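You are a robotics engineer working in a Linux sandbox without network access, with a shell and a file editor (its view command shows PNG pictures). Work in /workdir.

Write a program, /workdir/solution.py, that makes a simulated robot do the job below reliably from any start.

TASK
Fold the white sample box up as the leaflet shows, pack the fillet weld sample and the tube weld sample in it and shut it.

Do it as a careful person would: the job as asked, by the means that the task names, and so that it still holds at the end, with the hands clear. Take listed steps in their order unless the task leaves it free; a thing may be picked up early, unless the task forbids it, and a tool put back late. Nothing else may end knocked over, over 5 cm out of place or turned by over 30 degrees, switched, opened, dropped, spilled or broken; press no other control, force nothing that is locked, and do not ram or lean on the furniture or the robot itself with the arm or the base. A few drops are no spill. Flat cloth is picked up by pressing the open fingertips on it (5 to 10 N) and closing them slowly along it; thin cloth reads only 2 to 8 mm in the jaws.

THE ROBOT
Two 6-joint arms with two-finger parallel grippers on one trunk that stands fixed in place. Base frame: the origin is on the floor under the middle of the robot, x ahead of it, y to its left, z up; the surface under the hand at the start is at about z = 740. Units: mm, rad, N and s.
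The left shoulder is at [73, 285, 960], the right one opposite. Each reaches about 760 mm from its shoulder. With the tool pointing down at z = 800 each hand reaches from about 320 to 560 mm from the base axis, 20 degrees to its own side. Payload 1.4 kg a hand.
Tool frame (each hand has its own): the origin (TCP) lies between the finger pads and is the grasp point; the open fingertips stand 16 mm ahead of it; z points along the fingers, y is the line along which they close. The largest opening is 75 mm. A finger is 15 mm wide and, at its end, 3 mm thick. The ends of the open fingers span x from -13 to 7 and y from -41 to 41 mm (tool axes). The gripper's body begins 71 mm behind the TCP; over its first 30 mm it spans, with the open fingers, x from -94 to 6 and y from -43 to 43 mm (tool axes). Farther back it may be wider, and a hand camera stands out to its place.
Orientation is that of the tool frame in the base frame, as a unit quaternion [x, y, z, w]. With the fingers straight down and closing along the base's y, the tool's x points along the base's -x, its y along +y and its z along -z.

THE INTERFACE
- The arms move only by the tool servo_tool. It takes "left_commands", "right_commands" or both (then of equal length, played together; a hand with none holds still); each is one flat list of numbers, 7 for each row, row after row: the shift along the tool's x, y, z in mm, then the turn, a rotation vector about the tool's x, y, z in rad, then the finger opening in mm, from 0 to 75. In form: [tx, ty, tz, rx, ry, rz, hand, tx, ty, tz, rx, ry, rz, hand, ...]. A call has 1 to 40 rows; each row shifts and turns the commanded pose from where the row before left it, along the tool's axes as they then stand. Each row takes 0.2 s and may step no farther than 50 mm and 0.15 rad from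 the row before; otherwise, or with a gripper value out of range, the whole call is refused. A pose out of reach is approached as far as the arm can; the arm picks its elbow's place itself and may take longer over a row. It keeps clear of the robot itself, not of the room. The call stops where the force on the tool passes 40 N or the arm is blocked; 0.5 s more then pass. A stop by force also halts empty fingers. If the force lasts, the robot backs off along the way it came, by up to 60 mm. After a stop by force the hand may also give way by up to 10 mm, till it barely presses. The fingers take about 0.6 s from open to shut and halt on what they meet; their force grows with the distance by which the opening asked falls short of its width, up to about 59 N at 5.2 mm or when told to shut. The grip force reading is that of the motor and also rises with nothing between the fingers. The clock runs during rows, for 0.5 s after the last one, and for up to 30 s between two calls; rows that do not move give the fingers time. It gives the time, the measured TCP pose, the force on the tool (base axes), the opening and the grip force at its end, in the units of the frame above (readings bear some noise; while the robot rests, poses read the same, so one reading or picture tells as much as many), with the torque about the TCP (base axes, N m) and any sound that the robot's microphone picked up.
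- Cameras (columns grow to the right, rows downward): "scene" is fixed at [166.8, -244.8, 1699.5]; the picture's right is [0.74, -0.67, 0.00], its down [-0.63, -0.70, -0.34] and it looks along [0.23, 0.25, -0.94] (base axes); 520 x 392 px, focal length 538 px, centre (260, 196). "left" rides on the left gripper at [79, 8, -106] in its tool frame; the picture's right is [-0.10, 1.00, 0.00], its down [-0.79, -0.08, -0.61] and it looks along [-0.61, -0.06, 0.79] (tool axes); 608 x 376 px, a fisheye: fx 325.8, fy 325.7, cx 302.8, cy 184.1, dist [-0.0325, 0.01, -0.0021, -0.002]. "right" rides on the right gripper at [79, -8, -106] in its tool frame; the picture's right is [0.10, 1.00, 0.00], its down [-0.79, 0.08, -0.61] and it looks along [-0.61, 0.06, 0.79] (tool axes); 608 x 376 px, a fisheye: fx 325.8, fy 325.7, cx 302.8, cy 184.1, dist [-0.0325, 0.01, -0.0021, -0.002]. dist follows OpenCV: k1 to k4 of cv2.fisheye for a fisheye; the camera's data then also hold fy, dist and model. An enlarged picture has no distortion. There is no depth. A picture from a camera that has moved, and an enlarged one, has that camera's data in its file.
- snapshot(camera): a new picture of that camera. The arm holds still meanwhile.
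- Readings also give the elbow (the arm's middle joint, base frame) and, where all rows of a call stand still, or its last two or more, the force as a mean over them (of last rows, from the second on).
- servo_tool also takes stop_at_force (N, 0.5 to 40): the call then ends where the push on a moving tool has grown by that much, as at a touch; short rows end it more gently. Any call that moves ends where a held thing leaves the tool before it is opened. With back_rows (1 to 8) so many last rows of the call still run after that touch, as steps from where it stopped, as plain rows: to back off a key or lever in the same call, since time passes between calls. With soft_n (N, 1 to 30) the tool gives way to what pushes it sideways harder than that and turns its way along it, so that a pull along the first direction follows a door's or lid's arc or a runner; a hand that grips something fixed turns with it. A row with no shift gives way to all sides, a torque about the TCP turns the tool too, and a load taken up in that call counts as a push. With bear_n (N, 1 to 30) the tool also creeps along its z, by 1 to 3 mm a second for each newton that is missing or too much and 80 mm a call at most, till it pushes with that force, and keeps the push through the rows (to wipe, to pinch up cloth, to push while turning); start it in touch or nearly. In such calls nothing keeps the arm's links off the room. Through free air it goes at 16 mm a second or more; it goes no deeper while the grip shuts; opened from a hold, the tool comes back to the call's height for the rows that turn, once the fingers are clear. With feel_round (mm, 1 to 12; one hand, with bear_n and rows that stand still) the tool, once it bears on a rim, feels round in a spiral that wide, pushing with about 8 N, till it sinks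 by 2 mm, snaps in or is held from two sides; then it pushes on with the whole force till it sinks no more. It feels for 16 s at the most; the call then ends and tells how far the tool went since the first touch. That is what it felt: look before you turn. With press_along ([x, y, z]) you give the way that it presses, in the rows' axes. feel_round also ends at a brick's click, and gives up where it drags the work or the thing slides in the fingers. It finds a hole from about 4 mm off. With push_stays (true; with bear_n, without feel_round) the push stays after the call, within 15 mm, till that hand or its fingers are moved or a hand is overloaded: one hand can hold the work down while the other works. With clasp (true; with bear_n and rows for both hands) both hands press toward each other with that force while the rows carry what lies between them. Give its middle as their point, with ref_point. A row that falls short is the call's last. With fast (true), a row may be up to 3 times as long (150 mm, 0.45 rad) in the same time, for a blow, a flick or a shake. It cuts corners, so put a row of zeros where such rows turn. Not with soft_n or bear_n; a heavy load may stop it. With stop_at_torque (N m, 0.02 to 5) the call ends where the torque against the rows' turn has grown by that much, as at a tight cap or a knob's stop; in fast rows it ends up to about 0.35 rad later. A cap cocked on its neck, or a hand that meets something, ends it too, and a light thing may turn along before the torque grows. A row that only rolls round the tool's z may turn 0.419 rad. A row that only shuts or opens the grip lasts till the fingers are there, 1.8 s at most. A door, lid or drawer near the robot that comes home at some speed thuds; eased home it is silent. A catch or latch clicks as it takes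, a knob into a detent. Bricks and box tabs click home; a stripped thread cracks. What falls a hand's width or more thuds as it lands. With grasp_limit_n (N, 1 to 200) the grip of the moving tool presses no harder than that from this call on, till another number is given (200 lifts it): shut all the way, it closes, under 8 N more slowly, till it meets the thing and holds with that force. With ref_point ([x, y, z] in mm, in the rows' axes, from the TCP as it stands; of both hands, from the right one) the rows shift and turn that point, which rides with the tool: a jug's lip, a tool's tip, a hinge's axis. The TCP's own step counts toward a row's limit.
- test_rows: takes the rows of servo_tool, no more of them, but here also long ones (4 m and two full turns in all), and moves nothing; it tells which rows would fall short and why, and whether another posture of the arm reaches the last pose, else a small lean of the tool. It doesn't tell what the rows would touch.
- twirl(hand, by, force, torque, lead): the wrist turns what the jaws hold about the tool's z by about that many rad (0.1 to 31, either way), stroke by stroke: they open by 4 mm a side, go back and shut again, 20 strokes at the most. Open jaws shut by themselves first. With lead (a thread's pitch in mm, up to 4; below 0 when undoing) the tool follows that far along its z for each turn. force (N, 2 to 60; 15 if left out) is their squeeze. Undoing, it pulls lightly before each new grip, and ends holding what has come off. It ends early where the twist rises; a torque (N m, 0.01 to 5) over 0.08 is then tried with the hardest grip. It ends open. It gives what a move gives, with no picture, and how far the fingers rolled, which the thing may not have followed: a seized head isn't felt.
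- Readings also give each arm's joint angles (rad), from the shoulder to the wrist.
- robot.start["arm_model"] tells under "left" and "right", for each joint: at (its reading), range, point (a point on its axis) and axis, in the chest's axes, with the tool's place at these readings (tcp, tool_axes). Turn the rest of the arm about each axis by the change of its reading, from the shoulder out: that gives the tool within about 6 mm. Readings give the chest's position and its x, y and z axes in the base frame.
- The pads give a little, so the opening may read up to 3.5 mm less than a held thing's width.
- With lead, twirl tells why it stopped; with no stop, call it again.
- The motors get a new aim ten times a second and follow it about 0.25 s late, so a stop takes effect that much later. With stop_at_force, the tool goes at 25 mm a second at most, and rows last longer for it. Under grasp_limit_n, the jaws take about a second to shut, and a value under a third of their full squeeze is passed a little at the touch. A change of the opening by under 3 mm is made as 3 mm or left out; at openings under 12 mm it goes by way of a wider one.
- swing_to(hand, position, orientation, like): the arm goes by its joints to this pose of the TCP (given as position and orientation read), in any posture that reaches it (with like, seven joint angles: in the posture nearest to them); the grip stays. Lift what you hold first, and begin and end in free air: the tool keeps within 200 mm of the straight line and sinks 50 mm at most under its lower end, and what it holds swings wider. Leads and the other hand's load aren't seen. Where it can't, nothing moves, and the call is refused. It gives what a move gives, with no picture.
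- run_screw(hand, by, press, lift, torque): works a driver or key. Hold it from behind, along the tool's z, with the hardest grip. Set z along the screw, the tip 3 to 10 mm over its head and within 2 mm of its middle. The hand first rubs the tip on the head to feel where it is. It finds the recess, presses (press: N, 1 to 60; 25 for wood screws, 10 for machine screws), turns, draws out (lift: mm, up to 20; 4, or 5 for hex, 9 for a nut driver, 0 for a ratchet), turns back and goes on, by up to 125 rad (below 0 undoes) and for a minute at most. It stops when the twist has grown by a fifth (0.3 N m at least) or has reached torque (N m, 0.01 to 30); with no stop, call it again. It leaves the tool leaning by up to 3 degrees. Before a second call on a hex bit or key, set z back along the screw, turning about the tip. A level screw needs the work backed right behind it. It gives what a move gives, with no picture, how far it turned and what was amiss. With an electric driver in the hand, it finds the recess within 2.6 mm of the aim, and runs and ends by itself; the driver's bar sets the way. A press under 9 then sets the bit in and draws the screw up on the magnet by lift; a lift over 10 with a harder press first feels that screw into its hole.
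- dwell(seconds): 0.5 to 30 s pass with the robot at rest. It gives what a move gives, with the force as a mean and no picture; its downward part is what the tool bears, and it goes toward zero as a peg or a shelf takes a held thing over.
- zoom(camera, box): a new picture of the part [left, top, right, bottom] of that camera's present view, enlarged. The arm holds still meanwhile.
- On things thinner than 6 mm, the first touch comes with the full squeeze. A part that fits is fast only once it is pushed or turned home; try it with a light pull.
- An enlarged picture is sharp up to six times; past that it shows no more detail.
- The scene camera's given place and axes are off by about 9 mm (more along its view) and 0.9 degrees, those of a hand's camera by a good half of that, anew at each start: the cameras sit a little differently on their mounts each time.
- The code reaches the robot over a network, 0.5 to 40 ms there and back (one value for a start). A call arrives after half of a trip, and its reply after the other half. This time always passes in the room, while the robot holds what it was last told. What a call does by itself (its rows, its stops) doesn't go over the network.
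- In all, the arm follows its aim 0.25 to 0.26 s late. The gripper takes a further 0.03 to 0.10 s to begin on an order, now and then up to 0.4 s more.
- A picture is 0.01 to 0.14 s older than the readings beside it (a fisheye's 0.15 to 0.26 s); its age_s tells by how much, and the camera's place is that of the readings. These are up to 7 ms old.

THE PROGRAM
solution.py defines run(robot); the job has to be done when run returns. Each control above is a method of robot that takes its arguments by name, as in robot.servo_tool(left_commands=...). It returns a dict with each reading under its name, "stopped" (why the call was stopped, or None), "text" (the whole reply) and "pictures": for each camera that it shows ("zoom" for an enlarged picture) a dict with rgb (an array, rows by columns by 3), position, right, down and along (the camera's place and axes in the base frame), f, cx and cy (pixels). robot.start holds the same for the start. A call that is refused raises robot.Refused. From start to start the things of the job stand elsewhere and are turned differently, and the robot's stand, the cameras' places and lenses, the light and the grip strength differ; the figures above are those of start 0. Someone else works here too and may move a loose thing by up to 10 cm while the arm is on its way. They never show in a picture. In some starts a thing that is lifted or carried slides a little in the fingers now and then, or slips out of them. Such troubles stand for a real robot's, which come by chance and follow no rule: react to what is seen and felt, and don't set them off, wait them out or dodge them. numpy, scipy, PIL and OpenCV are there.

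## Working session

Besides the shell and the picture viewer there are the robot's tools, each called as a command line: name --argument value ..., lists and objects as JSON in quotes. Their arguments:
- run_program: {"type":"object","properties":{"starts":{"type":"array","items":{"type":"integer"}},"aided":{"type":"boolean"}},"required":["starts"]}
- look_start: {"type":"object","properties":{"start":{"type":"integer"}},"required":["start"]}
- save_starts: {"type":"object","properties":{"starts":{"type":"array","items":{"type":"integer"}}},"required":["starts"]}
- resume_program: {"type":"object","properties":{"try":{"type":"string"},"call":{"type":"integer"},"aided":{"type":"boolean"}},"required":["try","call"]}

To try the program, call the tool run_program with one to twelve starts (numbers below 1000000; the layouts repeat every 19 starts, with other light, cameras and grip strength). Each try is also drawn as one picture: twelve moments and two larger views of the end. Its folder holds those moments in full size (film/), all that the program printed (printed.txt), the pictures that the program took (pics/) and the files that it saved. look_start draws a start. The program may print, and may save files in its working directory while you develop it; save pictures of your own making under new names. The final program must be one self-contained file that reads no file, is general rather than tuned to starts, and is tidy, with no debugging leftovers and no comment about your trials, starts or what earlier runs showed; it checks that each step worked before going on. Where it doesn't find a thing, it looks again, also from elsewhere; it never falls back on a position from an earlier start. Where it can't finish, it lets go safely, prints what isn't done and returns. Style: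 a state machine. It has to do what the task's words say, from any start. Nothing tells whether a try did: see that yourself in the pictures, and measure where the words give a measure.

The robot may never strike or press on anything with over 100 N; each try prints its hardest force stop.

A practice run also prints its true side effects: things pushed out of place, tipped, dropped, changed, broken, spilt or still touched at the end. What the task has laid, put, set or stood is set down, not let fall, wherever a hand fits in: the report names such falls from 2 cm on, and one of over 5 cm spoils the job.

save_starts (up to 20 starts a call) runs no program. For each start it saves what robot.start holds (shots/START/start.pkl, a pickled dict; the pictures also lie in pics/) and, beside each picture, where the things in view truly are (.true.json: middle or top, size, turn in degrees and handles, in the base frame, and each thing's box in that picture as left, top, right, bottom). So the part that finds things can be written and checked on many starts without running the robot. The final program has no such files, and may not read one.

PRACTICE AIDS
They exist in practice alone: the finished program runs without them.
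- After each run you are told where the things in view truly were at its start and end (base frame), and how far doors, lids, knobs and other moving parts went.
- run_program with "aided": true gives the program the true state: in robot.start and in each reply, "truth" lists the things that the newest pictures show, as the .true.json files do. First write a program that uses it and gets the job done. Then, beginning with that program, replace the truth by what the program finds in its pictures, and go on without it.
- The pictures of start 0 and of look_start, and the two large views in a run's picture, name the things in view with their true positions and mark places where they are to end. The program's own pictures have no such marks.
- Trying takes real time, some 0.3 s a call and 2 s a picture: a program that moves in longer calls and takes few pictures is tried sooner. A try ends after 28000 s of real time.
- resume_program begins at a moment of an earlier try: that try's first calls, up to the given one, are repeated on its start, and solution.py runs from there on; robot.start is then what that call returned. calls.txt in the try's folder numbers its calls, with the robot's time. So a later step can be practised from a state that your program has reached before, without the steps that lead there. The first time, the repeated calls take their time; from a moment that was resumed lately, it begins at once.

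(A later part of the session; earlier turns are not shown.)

```bash
cd /workdir && grep -v '  look\|   \. \|   & ' runs/136_start90/log.txt | sed -n '/roll_front/,$p' | head -40 | cut -c1-230; echo; for r in 135_start72 136_start85; do echo == $r; grep -v '  look\|   \. \|   & ' runs/$r/log.txt | sed -n '/roll_front/,/STATE.*pack/p' | cut -c1-330; done
```

```text
STATE 393 t724 cpu97 roll_front
 SHUNT [302.2  91.7  67.8]
  -> box=314,88,742,66,0
 job 415 l z[-4 -1 -9] x[-9  1  4] hold [ 0 52] z[  3   0 -10] 
   !! call 424 servo_tool stopped in row 3 (left hand): the held thing left the tool; the commanded pose is now the measured one :: stopped in row 3 (left hand): the held thing left the tool; the commanded pose is now the measured
   !! call 429 servo_tool None :: heard: click, click
STATE 432 t816 cpu108 pack
STATE 456 t860 cpu112 pack
STATE 474 t889 cpu114 fold wing+
 SHUNT [ 450. -140.   30.]
  -> S-=88 fe+=90 fe-=88 F=51 T=50 I=65 box=458,-140,741,32,0
 job 491 l z[ -2   0 -10] x[ 2 10  0] hold [-40 250] z[ 0  5 -8] 
   touch 3.3 off [7 0 1]
   crept [ 0 -1  2]
   under: [ 0  0 -1] w+=11 box=458,-140,742,32,0 | rise 5 [-2 -2  2] w+=90 
   top [ 0 -2  0]  w+=172 box=458,-140,741,32,0
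  = w+=90 box=458,-140,742,32,0 | est S-=89 fe+=90 fe-=90 F=90 T=86 I=94 w+=90
STATE 513 t961 cpu124 fold wing-
 SHUNT [ 500. -175.   15.]
  -> S-=89 box=505,-175,741,17,0
 job 535 r z[  2   0 -10] x[ -2 -10   0] hold [ 40 280] z[ 0 -5 -8] 
   touch 3.5 off [-9 -1  1]
   crept [1 0 4]
   !! call 546 servo_tool stopped in row 3 (right hand): the arm was blocked (hand on something outside); the commanded pose is now the measured one :: stopped in row 3 (right hand): the arm was blocked (hand on something outside)
 TROUBLE 546 the right hand was stopped at its work: stopped in row 3 (right hand): the arm was blocked (hand on something outside); the commanded pose is now the measured one
  =  | est 
STATE 554 t1039 cpu141 fold wing-
 job 563 r z[  2   0 -10] x[ -2 -10   0] hold [ 40 280] z[ 0 -5 -8] 
   touch 3.3 off [-10  -1   1]
   crept [0 2 2]
   !! call 576 servo_tool stopped in row 3 (right hand): the arm was blocked; the commanded pose is now the measured one :: stopped in row 3 (right hand): the arm was blocked; the commanded pose is now the measured one
 TROUBLE 576 the right hand was stopped at its work: stopped in row 3 (right hand): the arm was blocked; the commanded pose is now the measured one
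  = box=506,-176,741,17,0 | est 
STATE 584 t1094 cpu159 fold wing-
 SHUNT [ 529.4 -214.6   25.6]
  -> box=542,-207,741,27,0
 job 605 r z[  2   0 -10] x[ 2 10  0] hold [ 15 280] z[-5 -3 -8] 
   touch 3.3 off [-12  -3   1]
   crept [ 0 -1  5]
   under: [ 0  0 -1] w-=10 box=542,-207,742,27,0 | rise 6 [-2  0  2] w-=86 

== 135_start72
STATE 363 t627 cpu83 roll_front
 SHUNT [357.1 170.5 -21.8]
  -> box=351,175,742,-21,0
 job 385 r z[-4  0 -9] x[-9  0  4] hold [ 0 35] z[  3  -2 -10] 
   !! call 394 servo_tool stopped in row 3 (right hand): the held thing left the tool; the commanded pose is now the measured one :: stopped in row 3 (right hand): the held thing left the tool; the commanded pose is now the measured one
   !! call 396 servo_tool stopped in row 3 (right hand): the held thing left the tool; the commanded pose is now the measured one :: stopped in row 3 (right hand): the held thing left the tool; the commanded pose is now the measured one
   !! call 401 servo_tool stopped in row 4 (left hand): the force on the tool passed its limit at 40 N (the readings are from after the stop); the commanded pose is now the measured one :: stopped in row 4 (left hand): the force on the tool passed its limit at 40 N (the readings are from after the stop); the commanded pose is no
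 TROUBLE 401 the right hand was stopped at its work: stopped in row 4 (left hand): the force on the tool passed its limit at 40 N (the readings are from after the stop); the commanded pose is now the measured one
  = S-=90 fe-=89 F=52 T=56 I=60 box=352,176,742,-22,0 | est S+=91 S-=90 fe+=2 fe-=2 F=55 T=7 I=6
STATE 429 t751 cpu108 turn_ear front ear+
 job 446 r z[ -1   0 -10] x[  0 -10   0] hold [-30 180] z[  0   0 -10] 
  = fe-=94 F=46 T=58 I=56 | est fe+=92 fe-=46 F=49 T=46 I=49
STATE 470 t836 cpu137 squash_ear front ear-
 SHUNT [369.5 131.3 -14.3]
  -> S+=86 box=356,143,742,-13,0
 SHUNT [375. 105. -15.]
  -> box=368,118,742,-14,0
 job 518 r z[ 0  4 -9] x[ 0 -9 -4] hold [-30 180] z[  0   0 -10] 
  = F=52 T=54 I=52 box=373,120,742,-13,0 | est fe+=88 fe-=90 T=56 I=54
STATE 548 t1019 cpu202 roll_front
 job 557 r z[-4  3 -9] x[-9 -1  3] hold [-35  15] z[  0  -3 -10] 
   !! call 568 servo_tool stopped in row 3 (right hand): the held thing left the tool; the commanded pose is now the measured one :: stopped in row 3 (right hand): the held thing left the tool; the commanded pose is now the measured one
   !! call 575 servo_tool None :: heard: click, click
STATE 576 t1064 cpu203 pack
== 136_start85
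STATE 360 t706 cpu147 roll_front
 SHUNT [350. 105. -15.]
  -> box=357,108,742,-14,0
 job 380 r z[-4  0 -9] x[-9  0  4] hold [-35  15] z[  0  -3 -10] 
   !! call 387 servo_tool stopped in row 3 (right hand): the held thing left the tool; the commanded pose is now the measured one :: stopped in row 3 (right hand): the held thing left the tool; the commanded pose is now the measured one
   !! call 393 servo_tool stopped in row 5 (left hand): the force on the tool passed its limit at 40 N (the readings are from after the stop); the commanded pose is now the measured one :: stopped in row 5 (left hand): the force on the tool passed its limit at 40 N (the readings are from after the stop); the commanded pose is no
 TROUBLE 393 the right hand was stopped at its work: stopped in row 5 (left hand): the force on the tool passed its limit at 40 N (the readings are from after the stop); the commanded pose is now the measured one
  = be+=97 fe+=90 fe-=88 F=52 T=54 I=61 box=362,111,742,-14,0 | est F=54 T=42 I=48
STATE 421 t818 cpu167 roll_front
 job 430 r z[-4  1 -9] x[-9 -1  4] hold [-35  15] z[  0  -3 -10] 
   !! call 476 servo_tool stopped in row 2 (left hand): the force on the tool passed its limit at 40 N (the readings are from after the stop); the commanded pose is now the measured one :: stopped in row 2 (left hand): the force on the tool passed its limit at 40 N (the readings are from after the stop); the commanded pose is no
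 TROUBLE 476 the right hand was stopped at its work: stopped in row 2 (left hand): the force on the tool passed its limit at 40 N (the readings are from after the stop); the commanded pose is now the measured one
  = S+=84 S-=86 be-=92 fe+=94 fe-=93 F=14 T=92 I=38 box=362,104,742,-17,0 | est S+=86 F=5 T=23 I=22
STATE 504 t970 cpu180 fold front
 job 535 r z[  0   2 -10] x[-10   2   0] hold [ 0 10] z[  2  -3 -10] 
   touch 3.8 off [ 1 -9  1]
   crept [4 6 4]
  = F=20 box=362,104,741,-17,0 | est F=20 T=73 I=62
STATE 556 t1029 cpu187 roll_front
 SHUNT [387.3  42.7 -16.6]
  -> S-=89 box=378,62,742,-16,0
 job 581 r z[-4  2 -9] x[-9 -1  4] hold [-35  15] z[  2  -3 -10] 
   !! call 584 servo_tool stopped in row 4 (right hand): the held thing left the tool; the commanded pose is now the measured one :: stopped in row 4 (right hand): the held thing left the tool; the commanded pose is now the measured one
   !! call 588 servo_tool stopped in row 3 (right hand): the held thing left the tool; the commanded pose is now the measured one :: stopped in row 3 (right hand): the held thing left the tool; the commanded pose is now the measured one
   !! call 593 servo_tool None :: heard: click, click
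STATE 594 t1107 cpu198 pack
```

```bash
cd /workdir && cat src/h_strokes.py
```

```text
# ---- The strokes that fold the box, in the box frame.

CREASE_MOMENT, EAR_MOMENT = 200.0, 75.0  # N mm


def grips(out, leans=((0, 0.0),), slants=((0, 0.0),)):
    """Hands and orientations that close along out: hand, R, the finger on that side, cost.

    With a lean the fingertips lead against out; with a slant they lead sideways."""
    across = cross(out, UP)
    for hand in HANDS:
        for finger in (1, -1):
            for lean, lean_cost in leans:
                for slant, slant_cost in slants:
                    yield hand, about(across, -lean) @ about(out, slant) @ aim(-UP, finger * out), finger, lean_cost + slant_cost


def both_ways(*pairs):
    return [(0, 0.0)] + [(s * value, cost) for value, cost in pairs for s in (1, -1)]


def edge_squeeze(length):
    """The push on a flap's edge at which friction takes it up against its crease."""
    return max(4.5, 1.65 * CREASE_MOMENT / length)


class Flap:
    """Panels that turn about a crease on the table and are bent as far as top.

    Places to take their edge are (along the crease, from the crease to the edge, cost); spots to hold the box are (x, y, cost).
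    Where other card is in the flap's way, these forces press it down at the top."""

    def __init__(self, crease, top, places, spots, forces=()):
        point, axis = PANELS[crease][1:3]
        self.crease, self.top, self.places, self.spots, self.forces = crease, top, places, spots, forces
        self.hinge, self.axis = np.array([*point, CARD / 2]), np.array([*axis, 0.0])
        self.out = cross(UP, self.axis)
        self.panels = [name for name in NAMES if moved_by(crease, name)]

    def turned(self, angle, outward, upward):
        return about(self.axis, angle) @ (outward * self.out + upward * UP)

    def place(self, along, angle, radius, above=0.0):
        return self.hinge + along * np.abs(self.axis) + self.turned(angle, radius, above)

    def job(self, strokes, touchy=False):
        return Job(strokes, pressing(self.spots), self.panels,
                   [{self.crease: angle} for angle in np.arange(self.top, 0, -25)], touchy)

    def lift_job(self, opening=32.0):
        """Gets one finger under the flat edge and takes the flap round.

        One corner of the pad lifts the cut edge a little by friction while the finger rocks, so that its other corner
        stays low and can be turned in under the card."""
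        strokes = []
        across = cross(self.out, UP)
        for (hand, upright, finger, _), rock, (along, length, cost) in itertools.product(grips(self.out), (1, -1), self.places):
            def way(angle, radius, above, push, pace, yaw=10, lean=10, slant=0):
                R = about(UP, -rock * yaw) @ about(across, -lean) @ about(self.out, -rock * slant) @ upright
                place = self.place(along, angle, radius, above - CARD / 2) - rock * 4 * R @ upright.T @ across
                return Way(finger_at(place, R, opening, finger), opening, push, pace)

            def flat(reach, height, inward=0.0, upward=0.0, pace=4.0, **turn):
                return way(0, length + reach, height, self.turned(0, -inward, upward), pace, **turn)

            first, firm = CREASE_MOMENT / length * min(1.0, 7 / length / math.radians(12)), edge_squeeze(length)
            near = [flat(7, 45, slant=10), flat(6.5, 7, pace=15, slant=4)]
            edge = [flat(6.5, 0, 0, -4), flat(6.5, 0, 0, -1), flat(-1, 0, 3, -0.7)]
            walk = [flat(-1, 0, 2.5, -2.5), flat(-2, 0, firm, -2), flat(-2, 3, firm, 0, slant=10),
                    flat(-2, 6, firm, first, slant=21), flat(-2, 6, firm, first, slant=21, yaw=-3)]
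            rise, *others = self.carry(length, math.degrees(17 / length), 4.0,
                                       lambda *stop: way(*stop, yaw=-2, lean=11, slant=21))
            strokes.append(Stroke(hand, cost, near, edge, walk + rise[:1], rise, *others))
        return self.job(strokes, touchy=True)

    def push_job(self, start, opening=32.0):
        """Gets one finger behind a flap that stands off the table and takes it round."""
        strokes = []
        for (hand, R, finger, tilt_cost), (along, length, cost) in itertools.product(
                grips(self.out, ((11, 0.0), (22, 0.5)), both_ways((20, 0.5))), self.places):
            def way(angle, radius, above, push, pace):
                return Way(finger_at(self.place(along, angle, radius, above - CARD / 2), R, opening, finger), opening, push, pace)

            rise, *others = self.carry(length, start, np.clip(length * math.sin(math.radians(start)) - 10, 4, 10), way)
            behind = [Way(pose(p=12 * self.out + height * UP) @ rise[0].T, opening, pace=12) for height in (50, 0)]
            strokes.append(Stroke(hand, cost + tilt_cost, behind, rise, *others))
        return self.job(strokes)

    def carry(self, length, start, below, way):
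        """The stops that take the flap upright from an angle with a finger behind it, take it over, press it and ease it back.

        The edge sticks to the pad at first, so the finger's end follows its arc, a little below it, till the flap is steep."""
        def stop(angle, strength, pace, force=0.0):
            radius, under = length - np.interp(angle, (65, 115), (2, 12)), np.interp(angle, (65, 115), (below, 0))
            turn, squeeze = CREASE_MOMENT / radius, np.interp(angle, (24, 65), (edge_squeeze(length), 0))
            push = (strength * self.turned(angle, -squeeze, turn) - force * UP
                    - np.interp(force, (0, 8, 14), (0, 1.6, 5)) * self.out)
            return way(angle, radius - under * math.sin(math.radians(angle)), -under * math.cos(math.radians(angle)), push, pace)

        top, back = self.top, rest_after(self.top) - 16
        angles = np.union1d(np.arange(start, min(top, 127), 14), np.linspace(min(top, 133), top, 3))
        up = [stop(a, 1.0, 5 if a < 50 else 8, 0.3 * max(0, a - 133) * bool(self.forces)) for a in angles]
        down = [stop(a, 0.6 * (a - back) / (top - back), 14) for a in np.linspace(top, back, 5)[1:]]
        clear = way(back, length + 8, 0, NO_PUSH, 14)
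        steep, press = max(2, np.sum(angles < 92)), [stop(top, 0.0, 4, force) for force in self.forces]
        return up[:steep], up[steep:], press, down + [clear, Way(pose(p=35 * UP) @ clear.T, clear.opening)]

    def nudge_job(self, start):
        """Shut fingers push the standing wall in from outside, so that it rests as upright as its crease lets it."""
        strokes = []
        for hand, (R, cost) in itertools.product(HANDS, zip(HOLD_TURNS[HOLD_COSTS < 1], HOLD_COSTS)):
            def way(angle, gap, force=0.0, rise=0.0, pace=6.0):
                T = against(self.place(0, angle, 22, -CARD / 2), self.turned(angle, 0, -1), R, 0.0, 0, gap)
                return Way(pose(p=rise * UP) @ T, 0.0, -force * self.out, pace)

            ways = [way(start, 14, rise=60), way(start, 14, pace=14), way(91, 0, 1.5), way(91, 0, 3), way(91, 0, 3), way(85, 10),
                    way(85, 12, rise=60, pace=14)]
            strokes.append(Stroke(hand, cost, ways))
        return Job(strokes, pressing([(x, y, 0.0) for x in (-30, 30) for y in (-40, 0, 40, 180)]), self.panels)

    def spread_job(self):
        """Shut fingers push the wall out from inside as far as its front ear lets it go, which makes room for the lid's wing."""
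        strokes = []
        for (hand, R, _, cost), along in itertools.product(grips(-self.out, ((22, 0.0), (32, 0.5)), both_ways((20, 0.5))), (0, 25)):
            def way(gap, force=0.0, rise=0.0, pace=6.0):
                T = against(self.place(along, 90, 46, CARD / 2), -self.out, R, 0.0, 0, gap)
                return Way(pose(p=rise * UP) @ T, 0.0, force * self.out, pace)

            ways = [way(14, rise=60), way(14, pace=14), way(0, 2), way(0, 4), way(0, 4), way(10), way(12, rise=60, pace=14)]
            strokes.append(Stroke(hand, cost, ways))
        return Job(strokes, on_rim(), self.panels)


def rest_after(angle):
    """Where a crease comes to rest after it was bent this far."""
    return max(0.57 * (angle - 12), 0.0)


class Ear:
    """An ear on a standing side wall, and finger poses about its crease."""

    def __init__(self, end, side):
        self.name, self.wall = f'{end} ear{side}', 'side' + side
        self.out = np.array([1.0 if side == '+' else -1.0, 0.0, 0.0])
        self.along = np.array([0.0, 1.0 if end == 'back' else -1.0, 0.0])
        self.sign = dot(cross(self.out, self.along), UP)

    def job(self, strokes, angles, *touched):
        spots = [(x, y, abs(y) / 120) for x in (-30, 30) for y in (-170, -50, 0, 50, 180) if y > -80 or angles['front'] < 10]
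        return Job(strokes, pressing(spots), [self.name, *touched], [{self.name: a} for a in (45, 90, 135)])

    def turn_job(self, angles, tops=(140, 120, 100)):
        """The fingers take the ear loosely between them and turn with it."""
        strokes, wall, start = [], angles[self.wall], angles[self.name]
        for hand, finger, (slant, slant_cost), top in itertools.product(HANDS, (1, -1), both_ways((14, 0.5), (28, 2.0)), tops):
            def way(wall, angle, opening=7.0, strength=0.0, height=36.0, pace=8.0):
                T = panel_poses({self.wall: wall, self.name: angle})[self.name]
                place = (76.5 + height) * self.out + (78.2 + 44) * self.along
                R = about(UP, slant) @ aim(-self.out, finger * UP)
                return Way(T @ finger_at(place, R), opening, T[:3, 2] * strength * EAR_MOMENT / 44, pace)

            back = rest_after(top)
            ways = [way(wall, start, 34, height=80), way(wall, start, 34, pace=12), way(87, start, pace=6)]
            ways += [way(88, a, strength=0.7) for a in np.linspace(start + 12, top, 2 + int((top - start) / 22))]
            ways += [way(88, a, strength=0.3, pace=12) for a in np.linspace(top, back, 4)[1:3]]
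            ways += [way(87, back, pace=12), way(87, back, 24), way(87, back, 24, height=80, pace=14)]
            strokes.append(Stroke(hand, slant_cost + (max(tops) - top) / 12, ways))
        return self.job(strokes, angles)

    def squash_job(self, angles):
        """One finger goes round behind the half-turned ear and pinches it flat on its wall, so that it springs back square.

        The finger's leading edge must not hang far over the ear, or it wedges on the ear's top."""
        strokes, start = [], angles[self.name]
        for hand, R, finger, cost in grips(-self.out, slants=both_ways((12, 0.5), (24, 2.0))):
            overhang = math.degrees(math.asin(R[:, 2] @ self.along)) + 25 * (R[:, 0] @ self.along > 0)
            if overhang > 30:
                continue

            def way(angle, gap=0.0, force=0.0, rise=0.0, pace=8.0, wider=0.0):
                T = panel_poses({self.wall: 90, self.name: angle})[self.name]
                place = apply(T, (76.5 + 33) * self.out + (78.2 + 35) * self.along - CARD / 2 * UP)
                pad = apply(against(place, -T[:3, 2], R, 0.0, finger, gap), TIP)
                opening = min(75.0, np.interp(angle, (100, 115, 150), (99, 92, 82)) + wider - pad @ self.out)
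                push = force * T[:3, 2] * (1 if angle < 90 else np.abs(self.along))
                return Way(finger_at(pad + rise * UP, R, opening, finger), opening, push, pace)

            flat = finger_at(74.5 * self.out + 42 * self.along + 34 * UP, R)
            arc = [way(a, force=np.interp(a, (start, 130), (0.3, 1.5))) for a in np.linspace(start, 145, 6)]
            leave = [way(a, gap, pace=10) for a, gap in ((150, 0), (125, 0), (100, 3))]
            leave += [way(84, 13, 0, rise, 10, 16) for rise in (0, 50)]
            strokes.append(Stroke(hand, cost + max(overhang - 13, 0) / 2,
                                  [way(start, 12, rise=50), way(start, 12, pace=12)] + arc[:2], arc[2:],
                                  [Way(flat, 6.5, pace=4)] + [Way(flat, 6.5)] * 4, leave))
        return self.job(strokes, angles, self.wall)


BACK_EARS, FRONT_EARS = ([Ear(end, side) for side in '+-'] for end in ('back', 'front'))
SIDES = [Flap('side' + name, 158, [(0, 58.5, 0.5), (28, 58.5, 0), (-28, 58.5, 0), (55, 58.5, 1), (-55, 58.5, 1)],
              [(-s * x, y, abs(y) / 40) for x in (5, 35) for y in (-60, -30, 0, 30, 60)], (14, 18, 22, 26))
         for name, s in (('+', 1), ('-', -1))]
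FRONT = Flap('front', 80, [(0, 120.5, 0), (10, 120.5, 0.5), (-10, 120.5, 0.5)],
             [(x, y, 0.0) for x in (-25, 0, 25) for y in (-30, 10, 45)])
WINGS = [Flap('wing' + name, 166, [(233, 50.3, 0), (214, 50.3, 0.5), (252, 50.3, 0.5)],
              [(-s * x, y, 0.0) for x in (15, 40) for y in (185, 215, 250, 280)]) for name, s in (('+', 1), ('-', -1))]
TUCK = Flap('flap', 125, [(0, 48.5, 0), (36, 48.5, 0.3), (-36, 48.5, 0.3)],
            [(x, y, 0.0) for x in (-35, 0, 35) for y in (180, 195)])
PALM = np.array([-98.0, 0.0, -63.0])
TABS = 2


def roll_job(start, curl):
    """One finger takes the front wall up and its inner wall over the ears; the other backs the wall for the pinch.

    The hand is slanted so that its palm then bears on the roll and drives the tabs into their slots."""
    strokes = []
    for hand, R, finger, cost in grips(FRONT.out, both_ways((8, 3.0)), ((22, 0.0), (-22, 0.0))):
        if R[2, 0] < 0:
            continue
        along = 48 * np.sign(R[0, 0])

        def way(y, z, opening, push=NO_PUSH, pace=8.0):
            return Way(finger_at(np.array([along, y, z]), R, opening, -finger), opening, push, pace)

        def bent(wall, inner, force, opening=66.0, off=0.0, rise=0.0, pace=6.0):
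            crease = FRONT.place(0, wall, 58.3)
            edge = crease + FRONT.turned(inner, 62, 0) - [0, 7, 9]
            face = crease + FRONT.turned(inner, np.interp(inner, (105, 190, 250), (51, 48, 36)),
                                         -1.5 - np.interp(inner, (180, 270), (0, 6.7)))
            _, y, z = edge if inner < 105 else face - [0, 3 * (inner < 170), -4]
            return way(y - off, z + rise, opening or y + 84, [0, force[0], -force[1]], pace)

        def backed(wall, force=0.0, off=0.0, rise=0.0, pace=6.0):
            place, opening = FRONT.place(along, wall, 58.3, -CARD / 2) + [0, -off, rise - 9], np.interp(wall, (70, 90), (75, 52))
            return Way(finger_at(place, about(LENGTHWISE, 13) @ R, opening, finger), opening, force * CROSSWISE, pace)

        def seated(force, opening):
            return Way(finger_at(np.array([along, -77.5, 21.5]), R), opening, -force * UP, 4, PALM)

        def pinched(opening, lean, force=0.0):
            return Way(finger_at(np.array([along, -75.0, 22.0]), about(LENGTHWISE, lean) @ R), opening, -force * UP, 4)

        over = [bent(start, start + curl, (0, 0), 66, 12, 50), bent(start, start + curl, (0, 0), 66, 12, pace=14)]
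        over += [bent(a, a + curl + (a - start) / 4, (a / 55, 0)) for a in np.linspace(start, 85, 6)]
        over += [bent(92, *stop) for stop in ((115, (3, 1)), (135, (2.5, 2.5)), (155, (1.5, 3.3)), (175, (0.3, 3.8)))
                 if stop[0] > 100 + curl]
        down = [bent(90, *stop)
                for stop in ((192, (0, 4)), (205, (1, 4), 0), (220, (2, 3.5), 0), (235, (2.5, 3), 0), (250, (2.5, 2), 0))]
        if curl > 90:  # The chain is rolled already, so the outer finger takes it up.
            over = [backed(start, off=12, rise=55), backed(start, off=12, pace=12)]
            over += [backed(a, np.interp(a, (start, 90), (1, 3.8))) for a in np.linspace(start, 90, 5)]
            down = down[1:]
        seat = [seated(27, 0), seated(27, 14)]
        rock = [pinched(22, -2, 3), pinched(0, -2), pinched(0, 13)]
        strokes.append(Stroke(hand, cost, over, down, rock, seat,
                              [seated(0, 13), way(-50, 28, 60.0), way(-50, 100, 66.0, pace=16)]))
    return Job(strokes, pressing([(x, y, 0.0) for x in (-35, 0, 35) for y in (15, 35, 52)]), ROLL + ['side+', 'side-'],
               [{'front': 90, 'top': a, 'inner': 0} for a in (0, 45, 90, 135)])


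LID_PANELS = ['back', 'lid', 'wing+', 'wing-', 'flap']
RIM = 62.0
RIM_PUSH = np.array([0.0, 3.0, -14.0])


def on_lid(total, reach, above=0.0):
    """A point that rides on the lid, which has turned this far in all: first with the back wall, then on its own."""
    T = panel_poses({'back': min(total, 90), 'lid': max(total - 90, 0)})['lid']
    return apply(T, [0, 139.8 + reach, above]), T[:3, :3]


def on_rim():
    return pressing([(x, -78.5, abs(x) / 30) for x in (0, 25, -25)], RIM_PUSH, RIM, HOLD_TURNS[:, 1, 2] > 0.45)


def lid_job(strokes, sweep):
    rim = on_rim()
    rim.later = [(0, -38, 58), (0, -30, 30)]
    return Job(strokes, rim, LID_PANELS, sweep)


def raise_job(top=50.0):
    """Shut fingertips take the lid's far end up by friction, so far that it stays off the table."""
    strokes = []
    for hand, R, _, cost in grips(CROSSWISE, ((40, 0.0), (30, 0.5)), both_ways((8, 1.5))):
        def way(total, reach, above=0.0, inward=0.0, upward=0.0, pace=6.0):
            place, axes = on_lid(total, reach, above)
            return Way(finger_at(place, R), 0.0, axes @ [0, -inward, upward], pace)

        near = [way(0, 198, 70), way(0, 190, 14, pace=15), way(0, 167, 8, pace=8)]
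        edge = [way(0, 164, 0, 0, -4), way(0, 164, 0, 0, -1), way(0, 156, 0, 2.8, -0.7)]
        walk = [way(0, 156, 0, 3.8, -0.5), way(2, 156, 0, 3.8, 0.5), way(5, 156, 0, 3.8, 1.0)]
        up = [way(a, 156, 0, 3.8, 1.0, 8) for a in np.linspace(12, top, 4)]
        back = [way(top - 14, 156, 0, 1.5, 0, 12), way(top - 28, 156, pace=12), way(top - 30, 180, pace=12),
                way(top - 18, 195, pace=20)]
        strokes.append(Stroke(hand, cost, near, edge, walk, walk[-1:], up, [], back))
    return lid_job(strokes, [{'back': top}])


def lid_corner(angles):
    return apply(panel_poses(angles)['lid'], [0, 293, 0])


def close_job(back, lid):
    """Shut fingers get behind the raised lid, take it up by its far edge and push it over the box."""
    strokes = []
    corner = lid_corner({'back': back, 'lid': lid})
    start = math.degrees(math.atan2(corner[2], corner[1] - 81.5))
    for hand, R, finger, cost in grips(CROSSWISE, ((45, 0.0), (35, 0.5)), both_ways((14, 0.5), (28, 2.0))):
        def under(total, inward, upward, off=(0, 0, 0), pace=12.0):
            place, axes = on_lid(total, 153.2)
            return Way(finger_at(place + off + R @ [0, 9 * finger, 20], R), 0.0, axes @ [0, -inward, upward], pace)

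        def behind(total, reach, force, pace=12.0):
            place, axes = on_lid(total, reach, -4.5)
            return Way(finger_at(place, R), 0.0, force * axes[:, 2], pace)

        up = [under(start, 0, 0, (0, 48, 50)), under(start, 0, 0, (0, 30, -2), 16), under(start, 0, 0, (0, 18, -4), 6),
              under(start, 0.8, 0.5, (0, 0, -4))]
        up += [under(a, np.interp(a, (15, 50), (0.8, 0)), 1.0) for a in np.linspace(start + 8, max(start + 12, 62), 4)]
        if back + lid > 60:
            face = panel_poses({'back': back, 'lid': lid})['lid']
            up = [Way(finger_at(apply(face, [0, 139.8 + reach, -off]), R), 0.0, pace=12)
                  for reach, off in ((150, 45), (120, 20), (120, 4))]
        up += [behind(*stop) for stop in ((78, 128, 1.3), (95, 118, 1.6), (110, 112, 1.6), (125, 105, 1.6), (140, 100, 1.6))
               if stop[0] > back + lid + 8]
        home = [behind(174, 104, 2.5, 6), behind(181, 108, 2.5, 3)]
        strokes.append(Stroke(hand, cost, up, [behind(a, 100, 1.8, 4) for a in (154, 158, 163, 170)], home,
                              [behind(176, 108, 0, 6), Way(pose(p=60 * UP) @ home[-1].T, 0.0)]))
    return lid_job(strokes, [{'back': 90, 'lid': a} for a in (30, 50)])


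def tucking(hold, y, z, force=0.0, pace=6.0):
    """The stop at which the hand that held the rim bears on an upright face above it."""
    place = np.array([apply(hold.T, TIP)[0], y, z])
    return Way(against(place, -CROSSWISE, hold.T[:3, :3], 0.0, 0), 0.0, force * CROSSWISE, pace)
```

```bash
cd /workdir && sed -n '412,440p' runs/136_start90/calls.txt | cut -c1-220; echo; sed -n '/STATE 393/,/STATE 456/p' runs/136_start90/log.txt | cut -c1-200
```

```text
412 766.6 s test_rows
413 771.2 s servo_tool
414 771.2 s snapshot
415 771.5 s test_rows
416 780.1 s servo_tool
417 782.0 s servo_tool
418 783.4 s servo_tool
419 784.3 s servo_tool
420 785.9 s servo_tool
421 786.8 s servo_tool
422 788.7 s servo_tool
423 789.8 s servo_tool
424 791.2 s servo_tool
425 792.2 s servo_tool
426 794.7 s servo_tool
427 796.9 s servo_tool
428 800.4 s servo_tool
429 802.5 s servo_tool
430 804.7 s servo_tool
431 812.8 s servo_tool
432 816.3 s servo_tool
433 816.7 s test_rows
434 820.8 s servo_tool
435 825.2 s servo_tool
436 828.1 s test_rows
437 834.4 s servo_tool
438 834.5 s snapshot
439 836.2 s servo_tool
440 837.1 s servo_tool

STATE 393 t724 cpu97 roll_front
 SHUNT [302.2  91.7  67.8]
  look 399 l 0.71/244 err [-7  1  0] 
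  look 404 l 0.85/253 err [-7  0  1] 
  -> box=314,88,742,66,0
  look 409 r 0.78/197 err [-7  1  1] 
  look 414 l 0.89/111 err [-6  0  1] 
 job 415 l z[-4 -1 -9] x[-9  1  4] hold [ 0 52] z[  3   0 -10] 
   !! call 424 servo_tool stopped in row 3 (left hand): the held thing left the tool; the commanded pose is now the measured one :: stopped in row 3 (left hand): the held thing left the tool; the comm
   !! call 429 servo_tool None :: heard: click, click
STATE 432 t816 cpu108 pack
  look 438 r FAIL err [-6  0  1] F+38 T+36 I+28 
  look   spot  fil/fil [-6  2] 0 tub/tub [-7  1] -1 | loose 2
  look 452 r 0.83/142 err [-8  1  1] F+38 T+35 I+28 
  look 456 r 0.82/137 err [-7  1  0] F+38 T+35 I+28 
  look   spot  fil/fil [-5  2] 2 | loose 1
STATE 456 t860 cpu112 pack
```

```bash
cd /workdir && grep -h 'heard' runs/1[0-3]*/log.txt | sed 's/.*heard/heard/' | sort | uniq -c; cat patch.py; cat mk.sh; cat exp24.py
```

```text
     65 heard: click, click
      2 heard: thud
def patch(f, rep):
    s=open('/workdir/src/'+f).read()
    for a,b in rep:
        assert a in s, (f, a)
        s=s.replace(a,b)
    open('/workdir/src/'+f,'w').write(s)
def between(f, a, b, new):
    s=open('/workdir/src/'+f).read(); i=s.index(a); j=s.index(b,i) if b else len(s)
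    open('/workdir/src/'+f,'w').write(s[:i]+new+s[j:])
#!/bin/bash
cd /workdir; cat src/[a-y]_*.py src/dev.py "$@" > solution.py; echo "run = guard(run)" >> solution.py; python3 -c "import ast;ast.parse(open('solution.py').read())"
def run(robot):
    log(robot.start['text'][:1200])
    task, c, w, rig = restore(robot, '136_start85/360')
    rig.read(robot.start)
    for cam in ('left', 'right'):
        rig.snap(cam); log(cam, angles(rig.reply, True))
```

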